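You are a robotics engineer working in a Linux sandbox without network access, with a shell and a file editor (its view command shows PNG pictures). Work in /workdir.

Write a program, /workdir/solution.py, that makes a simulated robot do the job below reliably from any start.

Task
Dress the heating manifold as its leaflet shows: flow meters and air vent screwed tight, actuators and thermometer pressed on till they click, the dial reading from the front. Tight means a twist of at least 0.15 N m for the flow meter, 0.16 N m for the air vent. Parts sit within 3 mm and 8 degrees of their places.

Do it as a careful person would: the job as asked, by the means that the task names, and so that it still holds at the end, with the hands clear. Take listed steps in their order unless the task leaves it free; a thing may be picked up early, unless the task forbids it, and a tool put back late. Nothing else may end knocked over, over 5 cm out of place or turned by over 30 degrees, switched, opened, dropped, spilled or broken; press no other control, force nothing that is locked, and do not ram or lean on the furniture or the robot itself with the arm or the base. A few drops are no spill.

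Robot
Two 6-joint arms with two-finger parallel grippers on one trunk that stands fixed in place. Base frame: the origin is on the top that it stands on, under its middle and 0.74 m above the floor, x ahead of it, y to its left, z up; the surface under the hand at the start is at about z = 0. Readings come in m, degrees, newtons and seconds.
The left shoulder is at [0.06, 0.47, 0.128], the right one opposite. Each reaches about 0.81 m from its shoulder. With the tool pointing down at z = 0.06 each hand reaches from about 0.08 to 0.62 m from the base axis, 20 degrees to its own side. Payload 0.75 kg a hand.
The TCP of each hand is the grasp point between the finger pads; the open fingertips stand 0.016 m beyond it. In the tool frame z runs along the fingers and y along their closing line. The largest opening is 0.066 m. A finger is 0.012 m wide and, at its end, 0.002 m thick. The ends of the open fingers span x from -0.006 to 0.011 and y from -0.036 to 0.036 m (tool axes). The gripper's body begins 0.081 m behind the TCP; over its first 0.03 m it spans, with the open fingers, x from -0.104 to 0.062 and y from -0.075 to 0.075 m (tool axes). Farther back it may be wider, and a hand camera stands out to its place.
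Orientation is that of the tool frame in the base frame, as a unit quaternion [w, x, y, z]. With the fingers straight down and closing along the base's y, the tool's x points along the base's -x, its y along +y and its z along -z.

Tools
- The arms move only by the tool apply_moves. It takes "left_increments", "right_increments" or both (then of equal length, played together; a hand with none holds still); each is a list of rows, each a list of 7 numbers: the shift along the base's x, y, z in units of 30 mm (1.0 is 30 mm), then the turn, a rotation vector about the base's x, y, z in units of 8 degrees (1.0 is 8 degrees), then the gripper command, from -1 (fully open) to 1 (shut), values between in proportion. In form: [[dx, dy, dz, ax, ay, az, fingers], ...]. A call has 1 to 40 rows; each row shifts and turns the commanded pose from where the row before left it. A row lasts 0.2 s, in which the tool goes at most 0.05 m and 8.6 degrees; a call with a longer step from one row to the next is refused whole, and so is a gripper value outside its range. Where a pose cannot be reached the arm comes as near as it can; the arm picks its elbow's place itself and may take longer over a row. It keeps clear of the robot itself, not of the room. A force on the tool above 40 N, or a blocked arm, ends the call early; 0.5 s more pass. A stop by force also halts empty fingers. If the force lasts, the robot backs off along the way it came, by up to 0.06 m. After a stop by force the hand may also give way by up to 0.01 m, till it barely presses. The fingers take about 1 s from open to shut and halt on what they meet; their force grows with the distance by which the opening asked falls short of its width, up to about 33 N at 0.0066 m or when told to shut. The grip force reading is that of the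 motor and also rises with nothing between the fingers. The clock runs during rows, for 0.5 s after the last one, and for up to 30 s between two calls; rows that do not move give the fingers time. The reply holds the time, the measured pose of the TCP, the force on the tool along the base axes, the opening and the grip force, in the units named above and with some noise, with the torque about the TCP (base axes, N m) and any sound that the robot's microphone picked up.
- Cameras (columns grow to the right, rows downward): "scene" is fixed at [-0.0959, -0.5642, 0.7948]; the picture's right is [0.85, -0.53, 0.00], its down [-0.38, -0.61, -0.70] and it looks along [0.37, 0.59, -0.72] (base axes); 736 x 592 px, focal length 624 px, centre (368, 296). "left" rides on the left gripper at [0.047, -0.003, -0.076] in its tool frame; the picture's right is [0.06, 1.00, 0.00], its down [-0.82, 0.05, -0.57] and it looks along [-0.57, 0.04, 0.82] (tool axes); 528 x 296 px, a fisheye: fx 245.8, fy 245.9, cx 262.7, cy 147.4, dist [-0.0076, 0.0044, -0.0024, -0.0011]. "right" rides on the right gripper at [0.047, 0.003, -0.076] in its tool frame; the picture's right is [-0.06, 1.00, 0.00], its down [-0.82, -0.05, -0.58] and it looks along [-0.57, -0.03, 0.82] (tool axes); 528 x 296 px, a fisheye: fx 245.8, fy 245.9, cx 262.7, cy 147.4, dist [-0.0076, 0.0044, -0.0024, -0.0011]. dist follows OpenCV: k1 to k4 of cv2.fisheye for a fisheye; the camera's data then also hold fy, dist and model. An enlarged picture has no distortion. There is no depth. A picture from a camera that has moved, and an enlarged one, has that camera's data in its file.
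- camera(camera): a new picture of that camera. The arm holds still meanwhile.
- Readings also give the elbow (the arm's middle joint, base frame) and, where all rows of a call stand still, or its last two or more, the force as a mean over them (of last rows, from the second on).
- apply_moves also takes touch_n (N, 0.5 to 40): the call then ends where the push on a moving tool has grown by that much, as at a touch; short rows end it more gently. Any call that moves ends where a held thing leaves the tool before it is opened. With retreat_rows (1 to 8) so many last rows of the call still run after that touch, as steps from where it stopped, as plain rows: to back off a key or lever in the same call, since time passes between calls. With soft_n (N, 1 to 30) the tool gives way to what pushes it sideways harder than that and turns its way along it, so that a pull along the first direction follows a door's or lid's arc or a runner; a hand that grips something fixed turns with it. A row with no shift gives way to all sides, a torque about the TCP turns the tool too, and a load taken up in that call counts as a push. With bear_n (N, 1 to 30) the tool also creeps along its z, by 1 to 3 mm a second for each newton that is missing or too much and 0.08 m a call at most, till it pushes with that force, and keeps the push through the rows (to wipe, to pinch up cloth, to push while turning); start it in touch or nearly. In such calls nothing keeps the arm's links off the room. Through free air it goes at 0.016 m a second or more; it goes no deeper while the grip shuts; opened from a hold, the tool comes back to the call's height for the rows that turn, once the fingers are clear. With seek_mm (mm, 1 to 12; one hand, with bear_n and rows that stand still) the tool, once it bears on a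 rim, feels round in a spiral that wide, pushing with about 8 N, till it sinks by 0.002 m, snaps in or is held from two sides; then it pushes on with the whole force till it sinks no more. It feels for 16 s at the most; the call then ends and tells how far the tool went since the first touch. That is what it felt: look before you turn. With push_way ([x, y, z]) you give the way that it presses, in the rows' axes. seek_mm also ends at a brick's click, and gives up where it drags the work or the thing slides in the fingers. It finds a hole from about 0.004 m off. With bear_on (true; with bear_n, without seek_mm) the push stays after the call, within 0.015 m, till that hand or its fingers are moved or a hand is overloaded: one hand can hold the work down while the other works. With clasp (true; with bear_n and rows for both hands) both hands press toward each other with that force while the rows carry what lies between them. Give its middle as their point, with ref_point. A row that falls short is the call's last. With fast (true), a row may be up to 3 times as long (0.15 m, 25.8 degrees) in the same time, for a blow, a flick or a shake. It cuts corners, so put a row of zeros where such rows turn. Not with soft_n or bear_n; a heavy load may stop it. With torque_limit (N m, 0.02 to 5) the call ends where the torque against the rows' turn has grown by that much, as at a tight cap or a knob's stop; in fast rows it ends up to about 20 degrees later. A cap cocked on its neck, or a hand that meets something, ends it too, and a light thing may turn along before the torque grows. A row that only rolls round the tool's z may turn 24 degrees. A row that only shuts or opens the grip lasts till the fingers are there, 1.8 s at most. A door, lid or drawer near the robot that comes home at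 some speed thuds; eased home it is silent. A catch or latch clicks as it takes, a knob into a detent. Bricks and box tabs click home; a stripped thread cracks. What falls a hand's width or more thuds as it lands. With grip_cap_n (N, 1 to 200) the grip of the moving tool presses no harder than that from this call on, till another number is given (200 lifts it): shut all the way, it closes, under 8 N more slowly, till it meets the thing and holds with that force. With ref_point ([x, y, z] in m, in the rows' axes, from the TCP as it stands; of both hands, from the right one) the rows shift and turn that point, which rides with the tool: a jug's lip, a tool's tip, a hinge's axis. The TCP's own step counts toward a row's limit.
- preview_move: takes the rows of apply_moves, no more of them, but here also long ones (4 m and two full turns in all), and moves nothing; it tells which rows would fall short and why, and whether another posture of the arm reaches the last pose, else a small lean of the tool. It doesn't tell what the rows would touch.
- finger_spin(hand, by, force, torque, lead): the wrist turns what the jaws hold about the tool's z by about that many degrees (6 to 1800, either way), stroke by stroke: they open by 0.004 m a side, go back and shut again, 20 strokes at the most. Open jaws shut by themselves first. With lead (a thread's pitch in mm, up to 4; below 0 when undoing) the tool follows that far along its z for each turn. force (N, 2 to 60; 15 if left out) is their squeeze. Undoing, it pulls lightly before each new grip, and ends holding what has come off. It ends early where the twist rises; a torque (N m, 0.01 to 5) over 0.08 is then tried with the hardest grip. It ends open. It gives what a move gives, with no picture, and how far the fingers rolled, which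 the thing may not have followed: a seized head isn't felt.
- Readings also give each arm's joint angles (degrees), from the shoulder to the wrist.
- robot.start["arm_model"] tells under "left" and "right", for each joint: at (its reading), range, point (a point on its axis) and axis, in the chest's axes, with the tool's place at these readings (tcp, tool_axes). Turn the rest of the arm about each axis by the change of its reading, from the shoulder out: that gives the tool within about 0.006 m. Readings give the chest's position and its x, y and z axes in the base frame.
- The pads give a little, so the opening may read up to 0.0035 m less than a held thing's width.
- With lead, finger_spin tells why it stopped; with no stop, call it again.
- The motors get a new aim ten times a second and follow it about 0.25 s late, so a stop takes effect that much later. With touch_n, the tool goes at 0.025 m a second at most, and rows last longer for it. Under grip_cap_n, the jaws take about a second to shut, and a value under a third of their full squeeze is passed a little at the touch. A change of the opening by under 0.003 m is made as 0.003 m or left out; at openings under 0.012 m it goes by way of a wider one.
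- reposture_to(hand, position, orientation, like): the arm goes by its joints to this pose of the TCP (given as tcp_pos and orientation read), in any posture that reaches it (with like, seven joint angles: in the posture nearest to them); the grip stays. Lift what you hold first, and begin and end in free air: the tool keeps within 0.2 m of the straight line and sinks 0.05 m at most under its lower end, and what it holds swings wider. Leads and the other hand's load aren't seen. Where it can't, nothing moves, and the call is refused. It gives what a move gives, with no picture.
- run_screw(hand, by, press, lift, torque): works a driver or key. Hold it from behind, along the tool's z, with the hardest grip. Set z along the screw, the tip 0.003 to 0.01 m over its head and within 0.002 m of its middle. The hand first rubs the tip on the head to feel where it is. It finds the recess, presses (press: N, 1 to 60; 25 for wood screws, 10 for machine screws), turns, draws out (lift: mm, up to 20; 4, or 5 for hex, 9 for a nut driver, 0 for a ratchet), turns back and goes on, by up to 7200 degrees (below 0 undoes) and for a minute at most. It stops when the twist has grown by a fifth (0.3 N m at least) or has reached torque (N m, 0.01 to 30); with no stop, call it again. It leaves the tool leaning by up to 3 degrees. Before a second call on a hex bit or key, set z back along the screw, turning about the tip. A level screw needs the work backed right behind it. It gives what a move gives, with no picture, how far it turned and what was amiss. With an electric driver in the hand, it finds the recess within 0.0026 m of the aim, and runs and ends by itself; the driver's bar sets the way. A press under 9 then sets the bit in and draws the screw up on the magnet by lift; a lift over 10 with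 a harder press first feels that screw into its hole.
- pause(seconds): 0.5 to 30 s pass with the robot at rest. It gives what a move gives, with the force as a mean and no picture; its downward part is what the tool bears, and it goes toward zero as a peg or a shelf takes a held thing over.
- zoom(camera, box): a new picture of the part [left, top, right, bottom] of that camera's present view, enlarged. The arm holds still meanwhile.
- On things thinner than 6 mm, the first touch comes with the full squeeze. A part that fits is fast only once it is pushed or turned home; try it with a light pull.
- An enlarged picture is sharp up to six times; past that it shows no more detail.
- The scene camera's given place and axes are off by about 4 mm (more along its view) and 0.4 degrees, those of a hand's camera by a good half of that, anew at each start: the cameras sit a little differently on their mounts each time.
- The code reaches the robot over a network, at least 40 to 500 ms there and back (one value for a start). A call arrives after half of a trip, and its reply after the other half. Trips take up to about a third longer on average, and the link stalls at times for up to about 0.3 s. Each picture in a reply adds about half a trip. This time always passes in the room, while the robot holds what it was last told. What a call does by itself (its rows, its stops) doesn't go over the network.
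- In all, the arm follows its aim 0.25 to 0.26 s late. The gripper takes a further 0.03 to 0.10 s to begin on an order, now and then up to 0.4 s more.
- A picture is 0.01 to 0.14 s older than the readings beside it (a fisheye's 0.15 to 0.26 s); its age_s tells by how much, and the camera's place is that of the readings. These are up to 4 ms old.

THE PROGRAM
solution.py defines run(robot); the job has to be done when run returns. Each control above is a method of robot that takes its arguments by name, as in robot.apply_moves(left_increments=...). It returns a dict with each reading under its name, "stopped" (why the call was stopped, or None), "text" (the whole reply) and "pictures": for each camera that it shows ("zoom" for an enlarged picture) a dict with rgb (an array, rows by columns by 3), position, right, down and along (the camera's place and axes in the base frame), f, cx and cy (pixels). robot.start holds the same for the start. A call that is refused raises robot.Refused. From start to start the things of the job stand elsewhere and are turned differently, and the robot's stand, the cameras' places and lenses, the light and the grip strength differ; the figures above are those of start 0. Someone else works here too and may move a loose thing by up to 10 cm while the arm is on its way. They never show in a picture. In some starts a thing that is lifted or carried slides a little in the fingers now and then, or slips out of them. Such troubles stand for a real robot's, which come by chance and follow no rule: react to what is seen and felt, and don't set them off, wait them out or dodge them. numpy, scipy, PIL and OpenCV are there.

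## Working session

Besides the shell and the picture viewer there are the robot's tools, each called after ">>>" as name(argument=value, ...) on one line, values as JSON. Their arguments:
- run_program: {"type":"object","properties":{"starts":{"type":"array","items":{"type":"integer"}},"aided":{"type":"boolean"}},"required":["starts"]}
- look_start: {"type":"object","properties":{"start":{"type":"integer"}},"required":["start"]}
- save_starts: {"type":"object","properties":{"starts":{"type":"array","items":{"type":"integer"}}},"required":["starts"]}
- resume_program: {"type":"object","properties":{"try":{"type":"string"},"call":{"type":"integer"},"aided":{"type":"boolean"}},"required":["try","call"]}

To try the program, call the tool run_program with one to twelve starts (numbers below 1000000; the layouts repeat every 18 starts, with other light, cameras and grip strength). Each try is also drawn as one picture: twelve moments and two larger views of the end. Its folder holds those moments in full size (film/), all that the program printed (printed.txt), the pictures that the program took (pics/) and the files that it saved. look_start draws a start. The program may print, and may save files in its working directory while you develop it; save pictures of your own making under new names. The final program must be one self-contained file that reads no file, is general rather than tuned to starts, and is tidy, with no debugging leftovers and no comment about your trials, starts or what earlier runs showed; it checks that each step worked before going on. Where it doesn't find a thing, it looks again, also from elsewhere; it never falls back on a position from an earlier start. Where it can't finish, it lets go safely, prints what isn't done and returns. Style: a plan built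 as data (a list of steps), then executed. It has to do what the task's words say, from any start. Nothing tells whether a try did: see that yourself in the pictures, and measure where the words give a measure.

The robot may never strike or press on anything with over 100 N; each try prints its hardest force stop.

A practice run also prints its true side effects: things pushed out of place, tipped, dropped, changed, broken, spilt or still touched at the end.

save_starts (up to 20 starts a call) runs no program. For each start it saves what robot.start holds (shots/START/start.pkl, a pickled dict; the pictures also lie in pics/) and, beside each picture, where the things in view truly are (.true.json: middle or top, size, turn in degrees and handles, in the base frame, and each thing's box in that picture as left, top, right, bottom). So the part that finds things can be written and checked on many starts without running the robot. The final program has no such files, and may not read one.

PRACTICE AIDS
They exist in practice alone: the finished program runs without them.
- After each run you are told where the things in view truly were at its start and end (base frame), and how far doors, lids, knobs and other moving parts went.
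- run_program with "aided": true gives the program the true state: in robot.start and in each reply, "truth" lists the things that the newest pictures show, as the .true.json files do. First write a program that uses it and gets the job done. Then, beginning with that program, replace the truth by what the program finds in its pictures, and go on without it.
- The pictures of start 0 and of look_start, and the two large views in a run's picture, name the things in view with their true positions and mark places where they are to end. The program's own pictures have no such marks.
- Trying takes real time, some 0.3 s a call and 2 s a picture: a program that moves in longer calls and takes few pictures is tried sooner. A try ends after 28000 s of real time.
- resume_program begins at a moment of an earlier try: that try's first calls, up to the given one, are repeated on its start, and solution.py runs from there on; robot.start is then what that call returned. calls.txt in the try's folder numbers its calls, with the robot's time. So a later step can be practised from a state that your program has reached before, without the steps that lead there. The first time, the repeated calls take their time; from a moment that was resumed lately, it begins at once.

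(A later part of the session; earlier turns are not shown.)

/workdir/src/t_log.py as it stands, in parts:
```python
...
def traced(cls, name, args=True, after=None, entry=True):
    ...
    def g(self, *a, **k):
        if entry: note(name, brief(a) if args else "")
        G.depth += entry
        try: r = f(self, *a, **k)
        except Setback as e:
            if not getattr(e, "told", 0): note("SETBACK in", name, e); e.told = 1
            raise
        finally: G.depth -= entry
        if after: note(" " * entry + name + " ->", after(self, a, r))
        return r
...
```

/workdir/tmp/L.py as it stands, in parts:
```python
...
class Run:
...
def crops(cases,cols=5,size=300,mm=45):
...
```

```bash
cd /workdir && cat src/i_steps.py
```

```text
# ---------------------------------------------------------------- the steps of the job

OVERVIEWS = ((58, 0.28), (45, 0.25), (70, 0.3))                # degrees inward and m from a shoulder
SURVEYS = (((55, 0.4), (55, 0.24), (15, 0.3)), ((74, 0.33), (30, 0.43), (-10, 0.2), (65, 0.47), (0, 0.43), (74, 0.2)))
CALIBRATION = ((0, 0.25, 0.25, 25, 0), (7, 0.08, 0.19, 0, 50), (0, 0.03, 0.2, 15, 0))
PUSHES = {ACTUATOR: (12, 17, 22, 27), THERMOMETER: (8, 12, 16)}  # N
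SNUG, TIGHT = 0.16, 0.3                                        # N m, with the thread's own friction
MOST_TURNS = 7
HOVER, CAUGHT = 13 * MM, 2.5 * MM


@dataclass
class Load:
    """A part in a hand: its pose in the tool's frame, and the tool's pose where it was taken."""
    kind: Kind
    held: np.ndarray
    origin: np.ndarray


def level(matrix):
    return pose([*matrix[:2, 3], BOARD_TOP], turn(UP, heading(matrix[:3, 0])))


def aligned(tool, load, foot):
    """The tool's pose, changed as little as needed to give its load the foot's place and axis."""
    part = tool @ load.held
    swing = turn_between(part[:3, 2], foot[:3, 2])
    if load.kind is THERMOMETER:
        twist = turn_vector(foot[:3, :3] @ (swing @ part[:3, :3]).T)
        swing = swing if np.linalg.norm(twist) > 25 else foot[:3, :3] @ part[:3, :3].T
    return shifted(turned(tool, swing, part[:3, 3]), foot[:3, 3] - part[:3, 3])


class Fitter:
    """Looks, takes, sets in, screws and presses; each step checks its work and raises Setback if it is amiss."""

    def __init__(self, robot):
        self.rig = Rig(robot)
        self.bench = Bench(self.rig)
        self.arm, self.load, self.clicked = None, None, set()
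        self.chance = np.random.default_rng(0)

    # moving about

    def park(self):
        if self.arm:
            self.go(self.arm, self.arm.rest)
            self.arm = None

    def use(self, arm):
        if arm is not self.arm:
            self.park()
        self.arm = arm

    def go(self, arm, goal, besides=None):
        self.use(arm)
        load = carry(self.load.held, part_points(self.load.kind)) if self.load else np.zeros((0, 3))
        arm.move(*self.bench.route(arm, goal, load, besides))

    def come_to(self, arm, kind, tool, gap, besides):
        """Stand with open fingers just short of a grip, and look."""
        self.go(arm, backed(tool, standoff(kind)), besides)
        arm.open_to(kind.width + gap)
        return self.rig.look(arm)

    def grasp(self, kind, tool):
        self.arm.settle(backed(tool, 0.6 * standoff(kind)), 1.2 * MM)
        self.arm.move(tool, step=0.006)
        self.arm.settle(tool, 1.5 * MM, 2)
        self.shut_on(kind)

    def shut_on(self, kind):
        self.arm.open_to(0)
        if not self.holds(kind):
            raise Setback(f"the fingers shut to {self.arm.width / MM:.0f} mm, which is not on the {kind.name}")

    def holds(self, kind):
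        return -4.5 * MM < self.arm.width - kind.width < 2.5 * MM

    def let_go(self, kind):
        self.arm.open_to(kind.width + RELEASE_GAP)
        self.load = None
        self.arm.move(self.arm.within_reach(backed(self.arm.tool, standoff(kind))), step=0.01)

    # looking

    def find_manifold(self):
        """Find the board and the manifold, from the scene camera or else from a hand."""
        for arm in self.rig.arms:
            arm.restate()
            arm.move(shifted(arm.tool, UP * max(0, 0.25 - arm.tool[2, 3])), arm.rest)
        view = self.rig.picture("scene")
        board = level(view.pose @ find_level(view, BOARD, RED, -4 * MM, 6 * MM).placed)
        fit = find_level(view, MANIFOLD, BRASS, 70 * MM, 4 * MM)
        for (inward, radius), arm in product(OVERVIEWS, self.rig.arms):
            if fit.support < 0.72:
                arm.move(arm.over(inward, radius, 0.25, 25))
                view = self.rig.look(arm)
                fit = find_level(view, MANIFOLD, BRASS, 70 * MM, 4 * MM)
                arm.move(arm.rest)
        if fit.support < 0.72:
            raise Setback("the manifold is nowhere in sight")
        self.rig.put_manifold(view.pose @ fit.placed)
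        self.bench.board_place = inverse(self.rig.manifold()) @ board

    def calibrate(self, arm):
        """Learn an arm's errors from its own fingers and from views of the manifold."""
        self.rig.learn_mount(arm)
        seen = 0
        for aside, back, z, tilt, roll in CALIBRATION:
            way = self.rig.manifold()[:3, 3] - arm.shoulder
            tool = arm.over(-arm.side * heading(way) - aside, np.hypot(*way[:2]) - back, z, tilt, roll)
            self.use(arm)
            arm.move(arm.within_reach(tool))
            view = self.rig.look(arm)
            start = None if seen else find_level(view, MANIFOLD, BRASS, 70 * MM, 4 * MM).placed
            seen += self.rig.learn_manifold(arm, view, start=start) is not None
        if seen < 2:
            raise Setback(f"the {arm.name} hand didn't get to see the manifold")

    def observe(self, view):
        """Note the loose parts that a view shows, in place of what was known there."""
        found = detect(view, self.bench.fixtures())
        self.bench.loose = found + [part for part in self.bench.loose
                                    if all(np.linalg.norm(part.middle - new.middle) > 0.03 for new in found)]
        return found

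    def see_board(self, view):
        eye = inverse(view.pose)
        guess = eye @ self.bench.board
        prior = gaussian_prior(guess, np.diag([0.03, 0.03, 0.002, 0.005, 0.005, 0.02]) ** 2)
        blockers = [(shape, eye @ where) for shape, where in self.bench.fixtures()]
        fit = search_shape(view, BOARD, [guess], 0.1 * view.f, prior, blockers)
        if fit.support > SEEN and fit.count > 40:
            self.bench.board_place = inverse(self.rig.manifold()) @ level(view.pose @ fit.placed)

    def survey(self, wanted):
        """Look over the table from one place after another, till so many of each kind are known."""
        for places, arm in product(SURVEYS, sorted(self.rig.arms, key=lambda arm: arm is not self.arm)):
            for inward, radius in places:
                if all(sum(part.kind is kind for part in self.bench.loose) >= count for kind, count in wanted.items()):
                    return
                self.go(arm, arm.within_reach(arm.over(inward, radius, 0.26, 0, self.chance.uniform(-15, 15))))
                arm.open_to(OPENING)
                view = self.rig.look(arm)
                self.see_board(view)
                self.observe(view)

    def inspect(self, kind):
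        """Look closely at the handiest loose parts of a kind, giving each one that is still there."""
        self.survey({kind: 1})
        parts = [part for part in self.bench.loose if part.kind is kind]
        for part in sorted(parts, key=lambda part: (part.setbacks, round(part.tilt / 40), -part.evidence)):
            arm, tool = self.bench.vantage(part.middle, 0.13)
            self.go(arm, tool)
            arm.open_to(OPENING)
            self.bench.loose = [other for other in self.bench.loose if other is not part]
            near = [new for new in self.observe(self.rig.look(arm))
                    if new.kind is kind and np.linalg.norm(new.middle - part.middle) < 0.12]
            if near:
                new = min(near, key=lambda new: np.linalg.norm(new.middle - part.middle))
                new.setbacks = part.setbacks + 1
                yield new

    def see_load(self, view, blockers):
        """Measure how the part sits in the fingers."""
        load, tool = self.load, self.arm.tool
        part = fit_part(view.lenient(), load.kind, [tool @ load.held], 10 * MM, blockers, (5, 1.5, 5, 2, 8, 2),
                        tool[:3, :3])
        if part.support < 0.45:
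            raise Setback(f"the {load.kind.name} doesn't show between the fingers")
        load.held = inverse(tool) @ part.pose

    def see_manifold(self, view):
        blockers = self.bench.fixtures()[1:]
        if self.load:
            blockers.append((self.load.kind.shape, self.arm.tool @ self.load.held))
        self.rig.loosen_manifold(1 * MM, 0.3)
        seen = self.rig.learn_manifold(self.arm, view, blockers)
        return self.rig.manifold() if seen is None else seen

    def see_mounted(self, port, view):
        """Check that a part stands in its port; gives the manifold's pose as the view shows it."""
        manifold = self.see_manifold(view)
        blockers = [(MANIFOLD, manifold), *self.bench.fixtures(port)[1:]]
        part = fit_part(view.lenient(), port.kind, [manifold @ self.bench.mounted[port]], 8 * MM, blockers,
                        (4, 4, 4, 3, 3, 20))
        foot = inverse(manifold) @ part.pose
        aside, above = np.linalg.norm(foot[:2, 3] / MM - port.xy), foot[2, 3] / MM - port.seat
        if part.support < 0.45 or aside > 4 or above > max(port.mouth - port.seat - 2, 5):
            del self.bench.mounted[port]
            self.bench.loose += [part] if part.support > 0.45 else []
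            raise Setback(f"the {port.name} isn't in its place")
        self.bench.mounted[port] = port.foot(port.seat + above) @ pose(rotation=turn(UP, heading(foot[:3, 0])))
        return manifold

    # taking and putting

    def stations(self, part, port):
        """Where to bring a part, with the depth it goes in by: its port, else upright, else laid toward a shoulder."""
        kind, spots = part.kind, self.bench.free_spots(part)[:10]
        if part.tilt < 45:
            yield self.rig.manifold() @ port.foot(port.rest), (port.mouth - port.rest) * MM, port
        if kind in STEMMED:
            yield from ((foot, 20 * MM, None) for owner, foot in self.bench.holders if owner is kind)
        else:
            yield from ((resting(kind, spot), 0, None) for spot in spots)
        for spot in spots if part.tilt > 45 else ():
            arm = min(self.rig.arms, key=lambda arm: np.linalg.norm(arm.shoulder - spot))
            yield resting(kind, spot, 90, heading(arm.shoulder - spot) + 35 * arm.side), 0, None

    def plan_move(self, part, port):
        """The best way to move a part on: (arm, grip, grip at the station, station), or None."""
        kind, bench = part.kind, self.bench
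        takes = {arm: bench.grips(arm, kind, part.pose, 25 * MM, APPROACH_GAP, part) for arm in self.rig.arms}
        for station in self.stations(part, port):
            foot, depth, _ = station
            options = []
            for arm in self.rig.arms:
                leans = {lean for lean, _ in takes[arm]}
                puts = bench.grips(arm, kind, foot, depth + HOVER, RELEASE_GAP, part, leans)
                for (here, first), (there, second) in product(takes[arm].items(), puts.items()):
                    if here[0] == there[0]:
                        cost = first + second + 8 * (kind is THERMOMETER and here != there)
                        options.append((cost + (part.setbacks - 1) * self.chance.random(), arm, here, there))
            if options:
                _, arm, here, there = min(options, key=lambda option: option[0])
                return arm, grip(kind, *here), grip(kind, *there), station
        return None

    def take(self, arm, part, hold):
        kind = part.kind
        view = self.come_to(arm, kind, part.pose @ hold, APPROACH_GAP, part)
        seen = fit_resting(view, kind, [part.pose, *any_pose(kind, part.middle)], 10 * MM, self.bench.fixtures())
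        swing = angle_between(seen.pose[:3, 2], part.pose[:3, 2])
        if seen.evidence < kind.least_evidence / 2 or swing > 15 or np.linalg.norm(seen.middle - part.middle) > 8 * MM:
            raise Setback(f"the {kind.name} isn't where it was")
        foot = pose(seen.pose[:3, 3], turn_between(part.pose[:3, 2], seen.pose[:3, 2]) @ part.pose[:3, :3])
        self.grasp(kind, foot @ hold)
        self.load = Load(kind, inverse(arm.tool) @ seen.pose, arm.tool)
        self.bench.loose.remove(part)
        if kind in STEMMED and part.tilt < 10:
            self.bench.note_holder(kind, foot)
        arm.move(shifted(arm.tool, 25 * MM * UP), step=0.008)

    def aim(self, tool, foot, depth, port):
        """Hold the load over a station; gives the tool's pose that brings it home."""
        arm, kind = self.arm, self.load.kind
        for _ in range(4):
            view = self.rig.look(arm)
            self.see_load(view, self.bench.fixtures())
            if port:
                foot = self.see_manifold(view) @ port.foot(port.rest)
            tool = aligned(tool, self.load, foot)
            if self.bench.room(carry(tool, hand_points(kind.width)), self.bench.obstacles()) < 0:
                raise Setback(f"the {kind.name} has slid too far in the fingers")
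            hover = shifted(tool, (depth + HOVER) * UP)
            if arm.miss(hover) < 5 * MM:
                break
            arm.move(hover, step=0.01)
        return tool

    def lower(self, tool, depth):
        """Bring the load down with a light push; tells whether it went all the way."""
        arm = self.arm
        arm.move(shifted(tool, (depth + 4 * MM) * UP), step=0.005)
        arm.settle(shifted(tool, (depth + 4 * MM) * UP), 0.7 * MM)
        for left in np.linspace(max(depth - 6 * MM, 0), 0, 1 + (depth > 7 * MM)):
            arm.move(shifted(tool, left * UP), step=0.003, push=4)
            if depth and arm.tool[2, 3] - tool[2, 3] > left + CAUGHT:
                arm.feel_in()
                return arm.tool[2, 3] - tool[2, 3] < CAUGHT
        return True

    def put(self, hold, foot, depth, port):
        """Carry the load to a station and set it in, looking anew whenever it catches on the rim."""
        arm, tool = self.arm, foot @ hold
        self.go(arm, shifted(tool, (depth + HOVER) * UP))
        for _ in range(3):
            tool = self.aim(tool, foot, depth, port)
            if self.lower(tool, depth):
                return shifted(tool, (arm.tool - tool)[:3, 3] * [1, 1, 0])
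            arm.move(shifted(tool, (depth + HOVER) * UP), step=0.005)
        raise Setback(f"the {self.load.kind.name} doesn't go in")

    def push_home(self, port, tool, snaps):
        """Press harder and harder till the part is heard to click."""
        for force in PUSHES[port.kind]:
            if self.rig.snaps == snaps:
                self.arm.move(tool, push=force)
        if self.rig.snaps > snaps:
            self.clicked.add(port)

    def set_in(self, port):
        """Bring a loose part to its port, by way of the table if it has to be stood up first."""
        if port.needs and port.needs not in self.bench.mounted:
            self.set_in(port.needs)
        for _ in range(5):
            moves = ((part, self.plan_move(part, port)) for part in self.inspect(port.kind))
            part, move = next(((part, move) for part, move in moves if move), (None, None))
            if move is None:
                raise Setback(f"there is no {port.kind.name} that a hand can take")
            arm, here, there, station = move
            self.take(arm, part, here)
            snaps = self.rig.snaps
            tool = self.put(there, *station)
            foot = arm.tool @ self.load.held
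            if station[-1] is port:
                break
            self.bench.loose.append(Part(port.kind, foot, evidence=np.inf))
            self.let_go(port.kind)
        else:
            raise Setback(f"the {port.kind.name} won't stand up")
        if port.kind in PUSHES:
            self.push_home(port, tool, snaps)
        arm.move(tool)
        spin = heading((inverse(self.rig.manifold()) @ foot)[:3, 0])
        self.bench.mounted[port] = port.foot(port.rest) @ pose(rotation=turn(UP, spin))
        self.let_go(port.kind)
        self.see_mounted(port, self.rig.look(arm))

    # fastening

    def stroke(self, tools, tight):
        """Turn through the poses, in small steps once the twist rises; tells whether the part came tight."""
        arm, snug = self.arm, 0
        if not arm.sweep(tools[1:], 12, torque_limit=SNUG)["stopped"] and arm.twist < SNUG:
            return False
        for tool in tools[min(np.argmin([arm.miss(tool) for tool in tools]) + 1, len(tools) - 1):]:
            arm.sweep([tool], 12)
            snug += arm.twist > SNUG
            if arm.twist > tight or snug > 10:
                return True
        return False

    def screw(self, port):
        """Screw a part that stands in its port tight, stroke by stroke."""
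        if port not in self.bench.mounted:
            self.set_in(port)
        kind, (arm, lean, spins) = port.kind, self.bench.longest_stroke(port)
        spins = np.linspace(spins[0], spins[-1], 1 + (spins[0] - spins[-1]) // 6)
        holds = [port.foot(port.seat + 2) @ grip(kind, lean, spin) for spin in spins]
        for count in range(int(MOST_TURNS * 360 / np.ptp(spins)) + 1):
            if count % 6 == 0:
                view = self.come_to(arm, kind, self.rig.manifold() @ holds[0], RELEASE_GAP, port)
                manifold = self.see_mounted(port, view)
                tools = [manifold @ hold for hold in holds]
                self.grasp(kind, tools[0])
            else:
                arm.open_to(kind.width + RELEASE_GAP)
                arm.sweep(tools[-2::-1], 23)
                arm.settle(tools[0], 2 * MM, 2)
                self.shut_on(kind)
            tight = self.stroke(tools, TIGHT + 0.3 * np.sin(np.radians(abs(lean))))
            if tight or count % 6 == 5:
                self.let_go(kind)
            if tight:
                self.see_mounted(port, self.rig.look(arm))
                if self.bench.mounted[port][2, 3] / MM > port.seat + 3:
                    raise Setback(f"the {port.name} binds before it is home")
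                return
        raise Setback(f"the {port.name} doesn't come tight")

    def askew(self, port):
        return heading(self.bench.mounted[port][:3, 0]) if port.kind is THERMOMETER else 0.0

    def press(self, port):
        """See that a part has clicked, and that a dial reads from the front; if not, take it again to set that right."""
        if port not in self.bench.mounted:
            self.set_in(port)
        if port in self.clicked and abs(self.askew(port)) < 4:
            return
        kind, foot, options = port.kind, self.rig.manifold() @ port.foot(port.seat), []
        change = -np.clip(self.askew(port), -60, 60)
        for arm in self.rig.arms:
            ends = self.bench.grips(arm, kind, foot @ pose(rotation=turn(UP, change)), 0, RELEASE_GAP, port)
            options += [(cost + ends[key], arm, key) for key, cost in
                        self.bench.grips(arm, kind, foot, 0, RELEASE_GAP, port).items() if key in ends]
        if not options:
            raise Setback(f"no hand can press the {port.name}")
        _, arm, key = min(options, key=lambda option: option[0])
        view = self.come_to(arm, kind, foot @ grip(kind, *key), RELEASE_GAP, port)
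        foot = self.see_mounted(port, view) @ port.foot(port.seat)
        self.grasp(kind, foot @ grip(kind, *key))
        change = -np.clip(self.askew(port), -65, 65)
        tools = [foot @ grip(kind, key[0], key[1] + share * change) for share in np.linspace(0, 1, 8)]
        arm.move(*tools[1:])
        if port not in self.clicked:
            self.push_home(port, tools[-1], self.rig.snaps)
            arm.move(tools[-1])
        self.let_go(kind)
        self.see_mounted(port, self.rig.look(arm))
        if port not in self.clicked or abs(self.askew(port)) > 5:
            raise Setback(f"the {port.name} is turned askew" if port in self.clicked else f"the {port.name} didn't click")

    # after a setback

    def recover(self):
        """Put back what the hand carries, or let go of what it grips, and draw it clear."""
        arm = self.arm
        if arm is None:
            return
        arm.restate()
        if self.load and arm.width > self.load.kind.width / 3:
            load = self.load
            self.go(arm, shifted(load.origin, 25 * MM * UP))
            self.lower(load.origin, 20 * MM if load.kind in STEMMED else 0)
            self.bench.loose.append(Part(load.kind, load.origin @ load.held, setbacks=1))
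        self.load = None
        if arm.fingers > 0.9:
            arm.open_to(arm.width + RELEASE_GAP)
        if arm.tool[2, 3] < 0.17:
            arm.move(arm.within_reach(backed(arm.tool, 0.04)), step=0.01)
```

```bash
cd /workdir && cat tmp/L.py tmp/t.sh tmp/refit.py tmp/ed.py
```

```text
import sys; sys.path.insert(0,'/workdir')
from dev import *
np.set_printoptions(suppress=True, precision=1, linewidth=220)
m=load('a_head','b_kin','c_fit','d_arm','e_parts','f_rig','g_find','h_bench','i_steps','j_plan'); MM=m.MM
KN={k.name:k for k in m.KINDS}
class Run:
    def __init__(s,d):
        s.dir=sorted(glob.glob('/workdir/runs/'+d+'*'))[0]; s.L=pickle.load(open(s.dir+'/log.pkl','rb')); s.log={e['n']:e for e in s.L['log']}
        s.files=sorted([f for f in glob.glob(s.dir+'/pics/*.png') if not os.path.basename(f).startswith('000_')],key=lambda f:int(os.path.basename(f).split('_')[0]))
    def file(s,n):
        ns=[k for k,e in s.log.items() if e['r']['pictures']]; p=list(s.log[n]['r']['pictures'].values())[0]
        c=[(abs(i-ns.index(n)),f) for i,f in enumerate(s.files) if abs(i-ns.index(n))<3 or len(s.files)>len(ns)+3]
        for _,f in sorted(c):
            j=json.load(open(f[:-4]+'.json'))
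            if np.allclose(j['position'],p['position'],atol=1e-6) and j['age_s']==p['age_s']: return f
    def view(s,n):
        e=s.log[n]; p=dict(list(e['r']['pictures'].values())[0]); p['rgb']=np.array(Image.open(s.file(n)).convert('RGB')); v=m.View(p); c=e['kw']['camera']
        if c!='scene':
            t=e['state'][c]; v.pose=t['camera']; v.tool=t['tool']; v.arm=c; v.opening=t['width']; m.Fingers(t['width']).hide(v,m.inverse(t['camera'])@t['tool'])
        return v
    def truth(s,n): return s.log[n]['r'].get('truth',[])
    def blockers(s,f): return [(m.MANIFOLD if k=='manifold' else KN[k].shape,w) for k,w in f['blockers']]
    def drawn(s,n,scale=1):
        v=s.view(n); fits=s.log[n].get('fits',[])
        return draw(v,[(KN[f['kind']].shape,m.inverse(f['eye'])@f['pose'],[(a,m.inverse(f['eye'])@w) for a,w in s.blockers(f)]) for f in fits],scale)
    def moves(s,a,b,arm):
        for n in range(a,b+1):
            e=s.log[n]; t=e['state'][arm]; r=e['r']
            if arm+'_tcp_pos' in r: print(n,r['time_s'],e['call'][:5],len(e['kw'].get(arm+'_increments',[])),'read',np.array(r[arm+'_tcp_pos'])*1000,'tool',t['tool'][:3,3]*1000,'roll %.1f'%t['joints'][5],'F',np.array(r[arm+'_wrist_force']),'tw %.2f w %.1f'%(t['twist'],t['width']*1000),'STOP' if r['stopped'] else '')
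if __name__=='__main__':
    R=Run(sys.argv[1]); ns=[int(a) for a in sys.argv[2:]]
    sheet([R.drawn(n) for n in ns],'/workdir/tmp/o.png',min(3,len(ns)),ns)
def crop(v,P,kind,items=(),size=300,mm=45):
    c=m.carry(m.inverse(v.pose),P); p=v.pixel(c); r=mm*MM*v.f/c[2]; im=draw(v,items,3)
    M=np.array([[6*r/size,0,3*(p[0]-r)],[0,6*r/size,3*(p[1]-r)]]); return cv2.warpAffine(im,M,(size,size),flags=cv2.INTER_LINEAR|cv2.WARP_INVERSE_MAP)
def crops(cases,cols=5,size=300,mm=45):
    ims=[];lab=[]
    for d,n,k in cases:
        R=RUNS.setdefault(d,None) or RUNS.__setitem__(d,Run(d)) or RUNS[d]; v=R.view(n); f=[f for f in R.log[n].get('fits',[]) if k in f['kind']]
        if f:
            f=f[-1]; K=KN[f['kind']]; v.pose=f['eye']; ims.append(crop(v,m.carry(f['pose'],m.UP*K.middle),K,[(K.shape,m.inverse(f['eye'])@f['pose'],[(a,m.inverse(f['eye'])@w) for a,w in R.blockers(f)])],size,mm))
        else:
            t=min([t for t in R.truth(n) if k in t['name']],key=lambda t:np.linalg.norm((t['centre']-v.tool[:3,3])[:2])); ims.append(crop(v,t['centre'],None,[],size,mm))
        lab.append(f'{d[-7:]} {n}')
    sheet(ims,'/workdir/tmp/o.png',cols,lab)
RUNS={}
#!/bin/bash
awk -v a=$2 -v b=$3 '/^ *[0-9]+ +[0-9]+ /{n=$1} n>=a && n<=b' /workdir/runs/$1/trace.txt | grep -vE "^ *[0-9]+ +[0-9]+ +(survey|park|put|aim|recover|sweep ->|see_load ->)" | sed -E 's/^ *([0-9]+) +[0-9]+ +/\1 /; s/ +/ /g; s/\[ /[/g; s/truetilt/tt/; s/adapter |dial //' | cut -c1-${4:-150}
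from L import *
from multiprocessing import Pool
runs=sys.argv[1].split(','); kind=[k for k in m.KINDS if sys.argv[2] in k.name][0]; step=int(sys.argv[3]) if len(sys.argv)>3 else 1
def one(a):
    d,n=a; R=RS[d]; out=[]; v=R.view(n)
    for f in R.log[n]['fits']:
        if f['kind']!=kind.name or 'guesses' not in f: continue
        v.pose=f['eye']; span,doubt,*ax=f['args']; ts=[t for t in R.truth(n) if t['name']==kind.name]
        mode='hand' if ax else 'rest' if doubt[0]>10 else 'port'
        if mode=='rest': p=m.fit_resting(v,kind,f['guesses'],span,R.blockers(f))
        else: p=m.fit_part(v.lenient(),kind,f['guesses'],span,R.blockers(f),doubt,*ax)
        c=m.carry(p.pose,m.UP*kind.height/2); t=min(ts,key=lambda t:np.linalg.norm(c-t['centre'])) if ts else None
        M=[q for q in R.truth(n) if q['name']=='heating manifold']; off=np.array([*(R.log[n]['manifold'][:2,3]-M[0]['centre'][:2]),0]) if M and mode!='rest' else 0
        out.append(f"{d} {n} {mode} sup {p.support:.2f} ev {p.evidence:4.0f} tilt {p.tilt:4.1f} "+(f"true {t['tilt']} err {(c-t['centre']-off)*1000} "+(f"dyaw {m.wrap(m.heading(p.pose[:3,0])-t['yaw']):.1f}" if kind is m.THERMOMETER else '') if t else ''))
    return out
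RS={d:Run(d) for d in runs}
jobs=[(d,n) for d,R in RS.items() for n,e in R.log.items() if any(f['kind']==kind.name and 'guesses' in f for f in e.get('fits',[]))][::step]
for o in Pool(2).imap(one,jobs): print('\n'.join(o))
def sub(p,old,new):
    p='/workdir/src/'+p+'.py'; s=open(p).read(); assert s.count(old)==1,(p,old,s.count(old)); open(p,'w').write(s.replace(old,new))
def between(p,a,b,new):
    p='/workdir/src/'+p+'.py'; s=open(p).read(); assert s.count(a)==1,(p,a,s.count(a)); i=s.index(a); j=s.index(b,i+1) if b else len(s); open(p,'w').write(s[:i]+new+s[j:])
```

```bash
cd /workdir && cat dev.py | head -60; for d in runs/027_*; do echo "== $d"; grep -E "SETBACK|FAILED|CAP|Traceback" $d/trace.txt | sed -E 's/^ *([0-9]+) +[0-9]+ +/\1 /; s/SETBACK in //; s/the //g' | cut -c1-60 | tr '\n' ';'; echo; done
```

```text
import sys, json, pickle, glob, time, os
import numpy as np, cv2
from PIL import Image
np.set_printoptions(suppress=True, precision=2, linewidth=200)
def load(*names):
    g={'__name__':'sol'}
    import types
    m=types.ModuleType('sol'); sys.modules['sol']=m
    exec(compile(''.join(open(f'/workdir/src/{n}.py').read() for n in names),'sol','exec'),m.__dict__)
    return m
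def pic(png):
    d=json.load(open(png[:-4]+'.json')); d['rgb']=np.array(Image.open(png).convert('RGB')); return d
COL=[(255,0,255),(0,255,255),(255,255,0),(0,255,0),(255,128,0),(255,160,160),(255,0,0),(0,80,255)]
def draw(view,items,scale=2,img=None):
    if img is None:
        img=view.rgb.copy(); img[view.hidden]=img[view.hidden]//2+np.array([0,40,60],np.uint8)
        img=cv2.resize(img,None,fx=scale,fy=scale,interpolation=cv2.INTER_CUBIC)
    for it in items:
        shape,placed=it[:2]
        o=shape.outline(view,placed,it[2] if len(it)>2 else ())
        if len(o.cues)==0: continue
        s,n=o.in_picture(view,placed)
        for p,c in zip(s,o.cues):
            cv2.circle(img,tuple(int(round(x*16)) for x in (p+0.5)*scale-0.5),16,COL[c%8],-1,cv2.LINE_AA,4)
    return img
def sheet(imgs,out,cols=3,labels=None):
    h=max(i.shape[0] for i in imgs); w=max(i.shape[1] for i in imgs); rows=(len(imgs)+cols-1)//cols
    W=np.zeros((rows*h,cols*w,3),np.uint8)
    for k,i in enumerate(imgs):
        i=np.ascontiguousarray(i)
        if labels: cv2.putText(i,str(labels[k]),(3,14),0,0.45,(0,0,0),3); cv2.putText(i,str(labels[k]),(3,14),0,0.45,(0,255,255),1)
        W[k//cols*h:k//cols*h+i.shape[0],k%cols*w:k%cols*w+i.shape[1]]=i
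    Image.fromarray(W).save(out)
== runs/027_start0
236 see_mounted air vent isn't in its place;353 ===== FAILED real 669 s cpu 140 s;359 go left arm was stopped: out of reach;410 go left arm was stopped: out of reach;527 take dial thermometer isn't where it was;535 take dial thermometer isn't where it was;543 take dial thermometer isn't where it was;545 ===== FAILED real 75 s cpu 12 s;
== runs/027_start1
416 take dial thermometer isn't where it was;434 ===== FAILED real 108 s cpu 25 s;
== runs/027_start10
341 take actuator isn't where it was;429 go left arm was stopped: stopped in row 5 (left hand): h;553 take dial thermometer isn't where it was;561 take dial thermometer isn't where it was;563 ===== FAILED real 233 s cpu 55 s;
== runs/027_start13
384 see_load actuator doesn't show between fingers;484 take dial thermometer isn't where it was;492 take dial thermometer isn't where it was;500 take dial thermometer isn't where it was;502 ===== FAILED real 86 s cpu 16 s;
== runs/027_start16
97 see_mounted flow meter 3 isn't in its place;112 aim flow meter has slid too far in fingers;139 aim right arm was stopped: stopped in row 7 (right hand);146 ===== FAILED real 442 s cpu 13 s;321 ===== FAILED real 526 s cpu 121 s;467 take adapter ring isn't where it was;564 ===== FAILED real 123 s cpu 37 s;587 CAP;
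== runs/027_start17
383 take adapter ring isn't where it was;532 go left hand has no clear way to [0.3 0.3 0.2];615 CAP;
== runs/027_start3
54 see_load flow meter doesn't show between fingers;74 see_load flow meter doesn't show between fingers;100 see_load flow meter doesn't show between fingers;109 ===== FAILED real 291 s cpu 18 s;131 see_mounted flow meter 2 isn't in its place;144 go right arm was stopped: stopped in row 22 (right hand);166 go right arm was stopped: stopped in row 23 (right hand);177 ===== FAILED real 324 s cpu 19 s;432 see_load actuator doesn't show between fingers;481 ===== FAILED real 222 s cpu 29 s;505 ===== FAILED real 118 s cpu 30 s;530 ===== FAILED real 103 s cpu 30 s;
== runs/027_start4
441 see_load actuator doesn't show between fingers;463 go left arm was stopped: stopped in row 6 (left hand): h;478 see_load actuator doesn't show between fingers;487 ===== FAILED real 216 s cpu 15 s;501 see_load actuator doesn't show between fingers;597 take dial thermometer isn't where it was;604 ===== FAILED real 103 s cpu 24 s;
== runs/027_start5
159 take right arm was stopped: stopped in row 5 (right hand;404 take actuator isn't where it was;529 take dial thermometer isn't where it was;531 ===== FAILED real 367 s cpu 102 s;
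== runs/027_start6
549 ===== FAILED real 130 s cpu 36 s;
== runs/027_start7
67 see_mounted flow meter 1 isn't in its place;426 ===== FAILED real 775 s cpu 194 s;580 go left arm was stopped: stopped in row 6 (left hand): h;621 take actuator isn't where it was;643 CAP;
== runs/027_start8
307 see_mounted air vent isn't in its place;370 ===== FAILED real 427 s cpu 71 s;529 take dial thermometer isn't where it was;548 take dial thermometer isn't where it was;550 ===== FAILED real 104 s cpu 26 s;
```

```bash
cd /workdir/tmp && export OMP_NUM_THREADS=1; for s in 0 1 4 5 6 8 10 13; do grep -E "^ *[0-9]+ +[0-9]+ +fit <dial|^ +<dial" ../runs/027_start$s/trace.txt | tail -n 3 | sed -E 's/ +/ /g' | cut -c1-130; done | head -30; cat > th.py <<'E'
from L import *
cases=[]
for s in (0,1,4,5,6,7,8,10,13,16,17):
    R=Run(f'027_start{s}')
    ns=[n for n,e in R.log.items() if any('therm' in f['kind'] for f in e.get('fits',[]))]
    print(s,ns)
E
python3 th.py
```

```text
 535 1213 fit <dial thermometer [ 281.8 -329.5 42.1] tilt 0 sup 1.00 ev 79 err [ 1.8 -0.5 0.9] truetilt 0 dyaw 0.4> moved [0.3 0.9
 <dial thermometer [ 281.4 -330.6 38.1] tilt 51 sup 0.80 ev 116 err [8.2 3.8 1. ] truetilt 0 dyaw -14.7>
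 543 1228 fit <dial thermometer [ 281.4 -330.6 38.1] tilt 51 sup 0.29 ev 0 err [8.2 3.8 1. ] truetilt 0 dyaw -13.7> moved [ 0. 0. 
 <dial thermometer [ 268.1 -352.2 38. ] tilt 49 sup 0.78 ev 105 err [6.4 4.5 0.7] truetilt 0 dyaw -7.7>
 416 885 fit <dial thermometer [ 267.2 -350.1 41.6] tilt 49 sup 0.57 ev 14 err [ 0.7 -7.5 4.2] truetilt 0 dyaw -34.0> moved [-0.8 
 <dial thermometer [ 270.9 -351.5 32.5] tilt 53 sup 0.76 ev 104 err [10.1 -5.9 -4.2] truetilt 0 dyaw -37.5>
 <dial thermometer [ 277.2 -332.7 46.6] tilt 2 sup 0.76 ev 190 err [1.4 1.1 5.4] truetilt 0 dyaw -0.3>
 <dial thermometer [ 279.3 -333.7 39. ] tilt 50 sup 0.79 ev 113 err [10.6 5.1 1.8] truetilt 0 dyaw -17.2>
 597 1336 fit <dial thermometer [ 279.1 -331.7 42.7] tilt 48 sup 0.59 ev 19 err [ 4.3 -6. 5.2] truetilt 0 dyaw -32.4> moved [-0.2 
 <dial thermometer [ 275.6 -437.5 39.8] tilt 1 sup 0.96 ev 220 err [-4.6 -1.5 -1.4] truetilt 0 dyaw -0.4>
 <dial thermometer [ 275.7 -438.6 38.3] tilt 50 sup 0.77 ev 103 err [3.8 0.5 1.1] truetilt 0 dyaw -22.0>
 529 1336 fit <dial thermometer [ 277.9 -435.1 39.3] tilt 54 sup 0.65 ev 53 err [-1.2 -8.1 2.7] truetilt 0 dyaw -40.0> moved [2.2 
 578 1486 fit <dial thermometer [ 288. -329.5 40.8] tilt 0 sup 1.00 ev 235 err [ 3. 0.5 -0.4] truetilt 0 dyaw 0.1> moved [-0. -0.1
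 585 1501 fit <dial thermometer [432.1 -82.6 155. ] tilt 0 sup 0.99 ev 207 err [3.1 0.3 0.7] truetilt 1 dyaw 0.3> moved [ 0.3 -0.2
 592 1512 fit <dial thermometer [432.5 -82.8 121.1] tilt 1 sup 1.00 ev 184 err [2.6 0.2 0.9] truetilt 0 dyaw 0.3> moved [-0.3 0.2 
 <dial thermometer [ 271.4 -340.1 46.4] tilt 1 sup 0.96 ev 215 err [-4.5 1.8 5.1] truetilt 0 dyaw 0.1>
 <dial thermometer [ 272.8 -341.8 39.1] tilt 51 sup 0.79 ev 112 err [2.9 6.4 1.9] truetilt 0 dyaw -6.0>
 548 1159 fit <dial thermometer [ 272.9 -340.6 42.1] tilt 0 sup 1.00 ev 88 err [-3.2 1.5 0.8] truetilt 0 dyaw 0.3> moved [0.1 1.2 
 553 1272 fit <dial thermometer [ 287.2 -442.2 40. ] tilt 53 sup 0.60 ev 36 err [ 4.1 -8.1 3.2] truetilt 0 dyaw -36.0> moved [1.2 
 <dial thermometer [ 285.7 -444. 39.1] tilt 51 sup 0.76 ev 101 err [9.8 2.1 2. ] truetilt 0 dyaw -24.2>
 561 1290 fit <dial thermometer [ 286.7 -441.8 40.8] tilt 52 sup 0.65 ev 55 err [ 3.4 -7.5 3.8] truetilt 0 dyaw -34.2> moved [1. 2
 492 1042 fit <dial thermometer [ 277.3 -330. 39. ] tilt 51 sup 0.22 ev 0 err [-1.1 5.8 1.8] truetilt 0 dyaw -11.4> moved [ 0. -0.
 <dial thermometer [ 277.2 -330.4 39.5] tilt 51 sup 0.79 ev 110 err [-2.2 6.3 2.4] truetilt 0 dyaw -4.2>
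 500 1060 fit <dial thermometer [ 277.2 -330.4 39.5] tilt 51 sup 0.29 ev 0 err [-2.2 6.3 2.4] truetilt 0 dyaw -2.6> moved [ 0. -0.
0 [26, 243, 246, 266, 275, 311, 314, 343, 352, 524, 527, 532, 535, 540, 543]
1 [26, 413, 416, 429]
4 [26, 29, 591, 594, 597]
5 [49, 489, 523, 526, 529]
6 [26, 29, 49, 561, 572, 575, 578, 585, 592]
7 [26, 29, 258, 281, 326, 358, 367, 374, 397, 430]
8 [26, 318, 321, 341, 350, 526, 529, 542, 545, 548]
10 [49, 547, 550, 553, 558, 561]
13 [29, 32, 481, 484, 489, 492, 497, 500]
16 [26, 29, 204, 214, 243, 282, 305, 320, 324]
17 [26, 29, 49, 58, 436, 455, 458]
```

```bash
cd /workdir/tmp && export OMP_NUM_THREADS=1; python3 -c "
from L import *
crops([('027_start0',540,'therm'),('027_start0',543,'therm'),('027_start1',413,'therm'),('027_start5',529,'therm'),('027_start6',575,'therm'),('027_start7',26,'therm'),('027_start7',374,'therm'),('027_start17',436,'therm')],4,330,38)"
```

```text
(no output)
```

View /workdir/tmp/o.png

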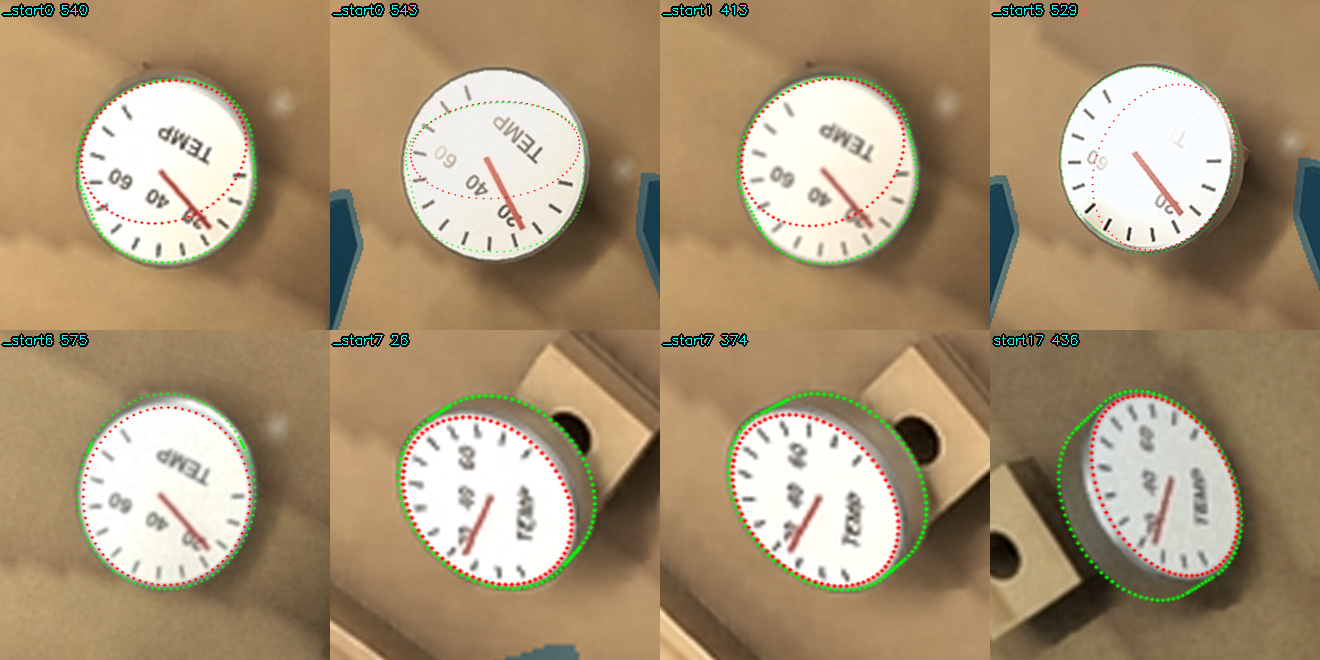

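```bash
cd /workdir/tmp && export OMP_NUM_THREADS=1; cat > ins.py <<'E'
from L import *
R=Run('027_start0')
for n in range(222,237):
    e=R.log[n]; r=e['r']; ts=[t for t in r.get('truth',[]) if t['name']=='air vent']
    M=[t for t in r.get('truth',[]) if 'manif' in t['name']]
    arm='left' if 'left_increments' in e['kw'] or e['kw'].get('camera')=='left' or e['kw'].get('hand')=='left' else 'right'
    print(n,e['call'],len(e['kw'].get(arm+'_increments',[])),list(r['pictures']),e['state'][arm]['tool'][:3,3]*1000,[ (np.array(t['centre'])*1000,t['tilt']) for t in ts], r.get(arm+'_wrist_force'))
print(M)
print(R.log[225]['r']['text'][:1500])
E
python3 ins.py; ./t.sh 027_start0 205 237
```

```text
222 zoom 0 ['zoom'] [437.1  15.8 173. ] [(array([439.,  19., 157.]), 2)] None
223 apply_moves 5 [] [436.   14.8 166.1] [(array([437.,  17., 150.]), 0)] [-11.5, -14.5, -4.6]
224 zoom 0 ['zoom'] [436.   14.8 166.1] [(array([437.,  17., 149.]), 0)] None
225 apply_moves 6 [] [436.6  14.2 154.2] [(array([438.,  17., 137.]), 1)] [2.9, 4.6, 5.1]
226 apply_moves 3 [] [438.   15.9 157.5] [(array([439.,  18., 141.]), 0)] [-13.2, -16.0, -6.4]
227 apply_moves 4 [] [438.   15.9 157.4] [(array([439.,  19., 141.]), 0)] [-8.8, -11.6, -4.1]
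228 apply_moves 3 [] [438.   16.  157.4] [(array([439.,  19., 141.]), 0)] [-8.4, -11.1, -4.2]
229 apply_moves 3 [] [438.1  16.  157.3] [(array([439.,  19., 141.]), 0)] [-9.0, -9.6, -3.6]
230 apply_moves 8 [] [437.2  14.3 150.4] [(array([438.,  16., 134.]), 2)] [10.5, 11.0, 15.3]
231 apply_moves 4 [] [438.1  16.  145.1] [(array([439.,  18., 134.]), 9)] [1.8, 1.7, 10.0]
232 reposture_to 0 [] [438.   15.9 145.2] [(array([439.,  18., 134.]), 9)] [3.3, 2.6, -0.1]
233 apply_moves 3 [] [438.   16.  145.1] [(array([439.,  18., 134.]), 9)] [-1.0, -0.7, 1.3]
234 apply_moves 2 [] [438.6  15.6 145.1] [(array([511., 101.,  17.]), 90)] [0.3, 0.9, 2.9]
235 apply_moves 8 [] [429.6   2.8 185.8] [(array([511., 101.,  17.]), 90)] [4.6, 4.6, -4.7]
236 zoom 0 ['zoom'] [429.6   2.8 185.8] [(array([511., 101.,  17.]), 90)] None
[{'name': 'heating manifold', 'centre': [0.313, 0.009, 0.061], 'size': [0.33, 0.17, 0.103], 'yaw': -18.0, 'tilt': 0, 'foot_top_z': [0.009, 0.112]}, {'name': 'manifold kit board', 'centre': [0.344, -0.005, 0.017], 'size': [0.84, 0.3, 0.033], 'yaw': -91.0, 'tilt': 0, 'foot_top_z': [0.0, 0.033]}, {'name': 'manifold leaflet', 'centre': [0.623, 0.086, 0.133], 'size': [0.42, 0.193, 0.265], 'yaw': -90.0, 'tilt': 0, 'foot_top_z': [0.0, 0.265]}]
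time_s: 501.4
left_tcp_pos: [0.3199, 0.4667, 0.2529]
left_orientation: [-0.004, -0.041, 0.999, -0.018]
left_wrist_force: [-1.7, 0.0, 0.2]
left_mean force: [-1.3, -0.28, -0.39]
left_moment: [-0.02, -0.01, 0.03]
left_width: 0.0354
left_finger_force: 0.1
left_joint angles: [-0.8, -18.3, 0.0, 104.3, 2.0, 94.5, 4.0]
left_elbow: [0.0221, 0.469, 0.4319]
right_tcp_pos: [0.4367, 0.0116, 0.1563]
right_orientation: [0.158, -0.452, 0.873, 0.095]
right_wrist_force: [2.9, 4.6, 5.1]
right_mean force: [3.48, 4.55, 4.23]
right_moment: [-0.41, 0.15, -0.01]
right_width: 0.033
right_finger_force: 33.5
right_joint angles: [51.1, 40.8, 0.0, 44.3, 2.8, 74.0, -4.0]
right_elbow: [0.211, -0.2818, 0.316]
right joints allow a turn about the tool's z of: [180.0, -170.0]
chest position: [0.0001, 0.0001, 0.128]
chest axes: [[1.0, 0.0, 0.0], [0.0, 1.0, 0.0], [0.0, 0.0, 1.0]]
208 observe -> 
 <air vent [282.6 -240.4 56.1] tilt 1 sup 0.93 ev 264 err [1.7 -1.5 2.1] tt 0>
208 plan_move -> right lean 24 to ([441.5 20. 97. ]/0, 0.005, air vent)
208 take (right, <air vent [282.6 -240.4 56.1] tilt 1 sup 0.93 ev 264 err [1.7 -1.5 2.1] tt 0>, [-0.6 -0.6 45.1]/156)
211 fit <air vent [281.7 -239.8 54.2] tilt 0 sup 0.91 ev 221 err [0.8 -0.8 0.2] tt 0> moved [-0.9 0.6 -1.9]
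219 shut_on -> 33.0 [278.1 -241.8 62.8]/156
222 fit <air vent [439.3 19.2 164.6] tilt 3 sup 0.90 ev 153 err [0.6 0.5 -0.4] tt 2> moved [-1. 0.6 0.2]
222 learn -> sup 0.76 n 173 err [0.7 0.9 0. ] -0.4
224 fit <air vent [437.9 17.8 157.5] tilt 1 sup 0.92 ev 163 err [0.9 0.7 0.5] tt 0> moved [-0. -0.1 0.1]
224 learn -> sup 0.83 n 162 err [0.6 0.9 0. ] -0.4
231 !! the right tool went since the first touch: [0.0009, 0.0017, -0.0054]
232 lower -> True off [-1.3 -1.3 -0.1] F [3.3 2.6 -0.1]
234 !! heard: thud
236 learn -> sup 0.90 n 156 err [0.6 1. 0. ] -0.4
236 fit <air vent [441.4 20.2 136.5] tilt 0 sup 0.00 ev 0 err [-69.6 -80.8 111.5] tt 90> moved [0. 0. -0.]
236 SETBACK in see_mounted the air vent isn't in its place
```

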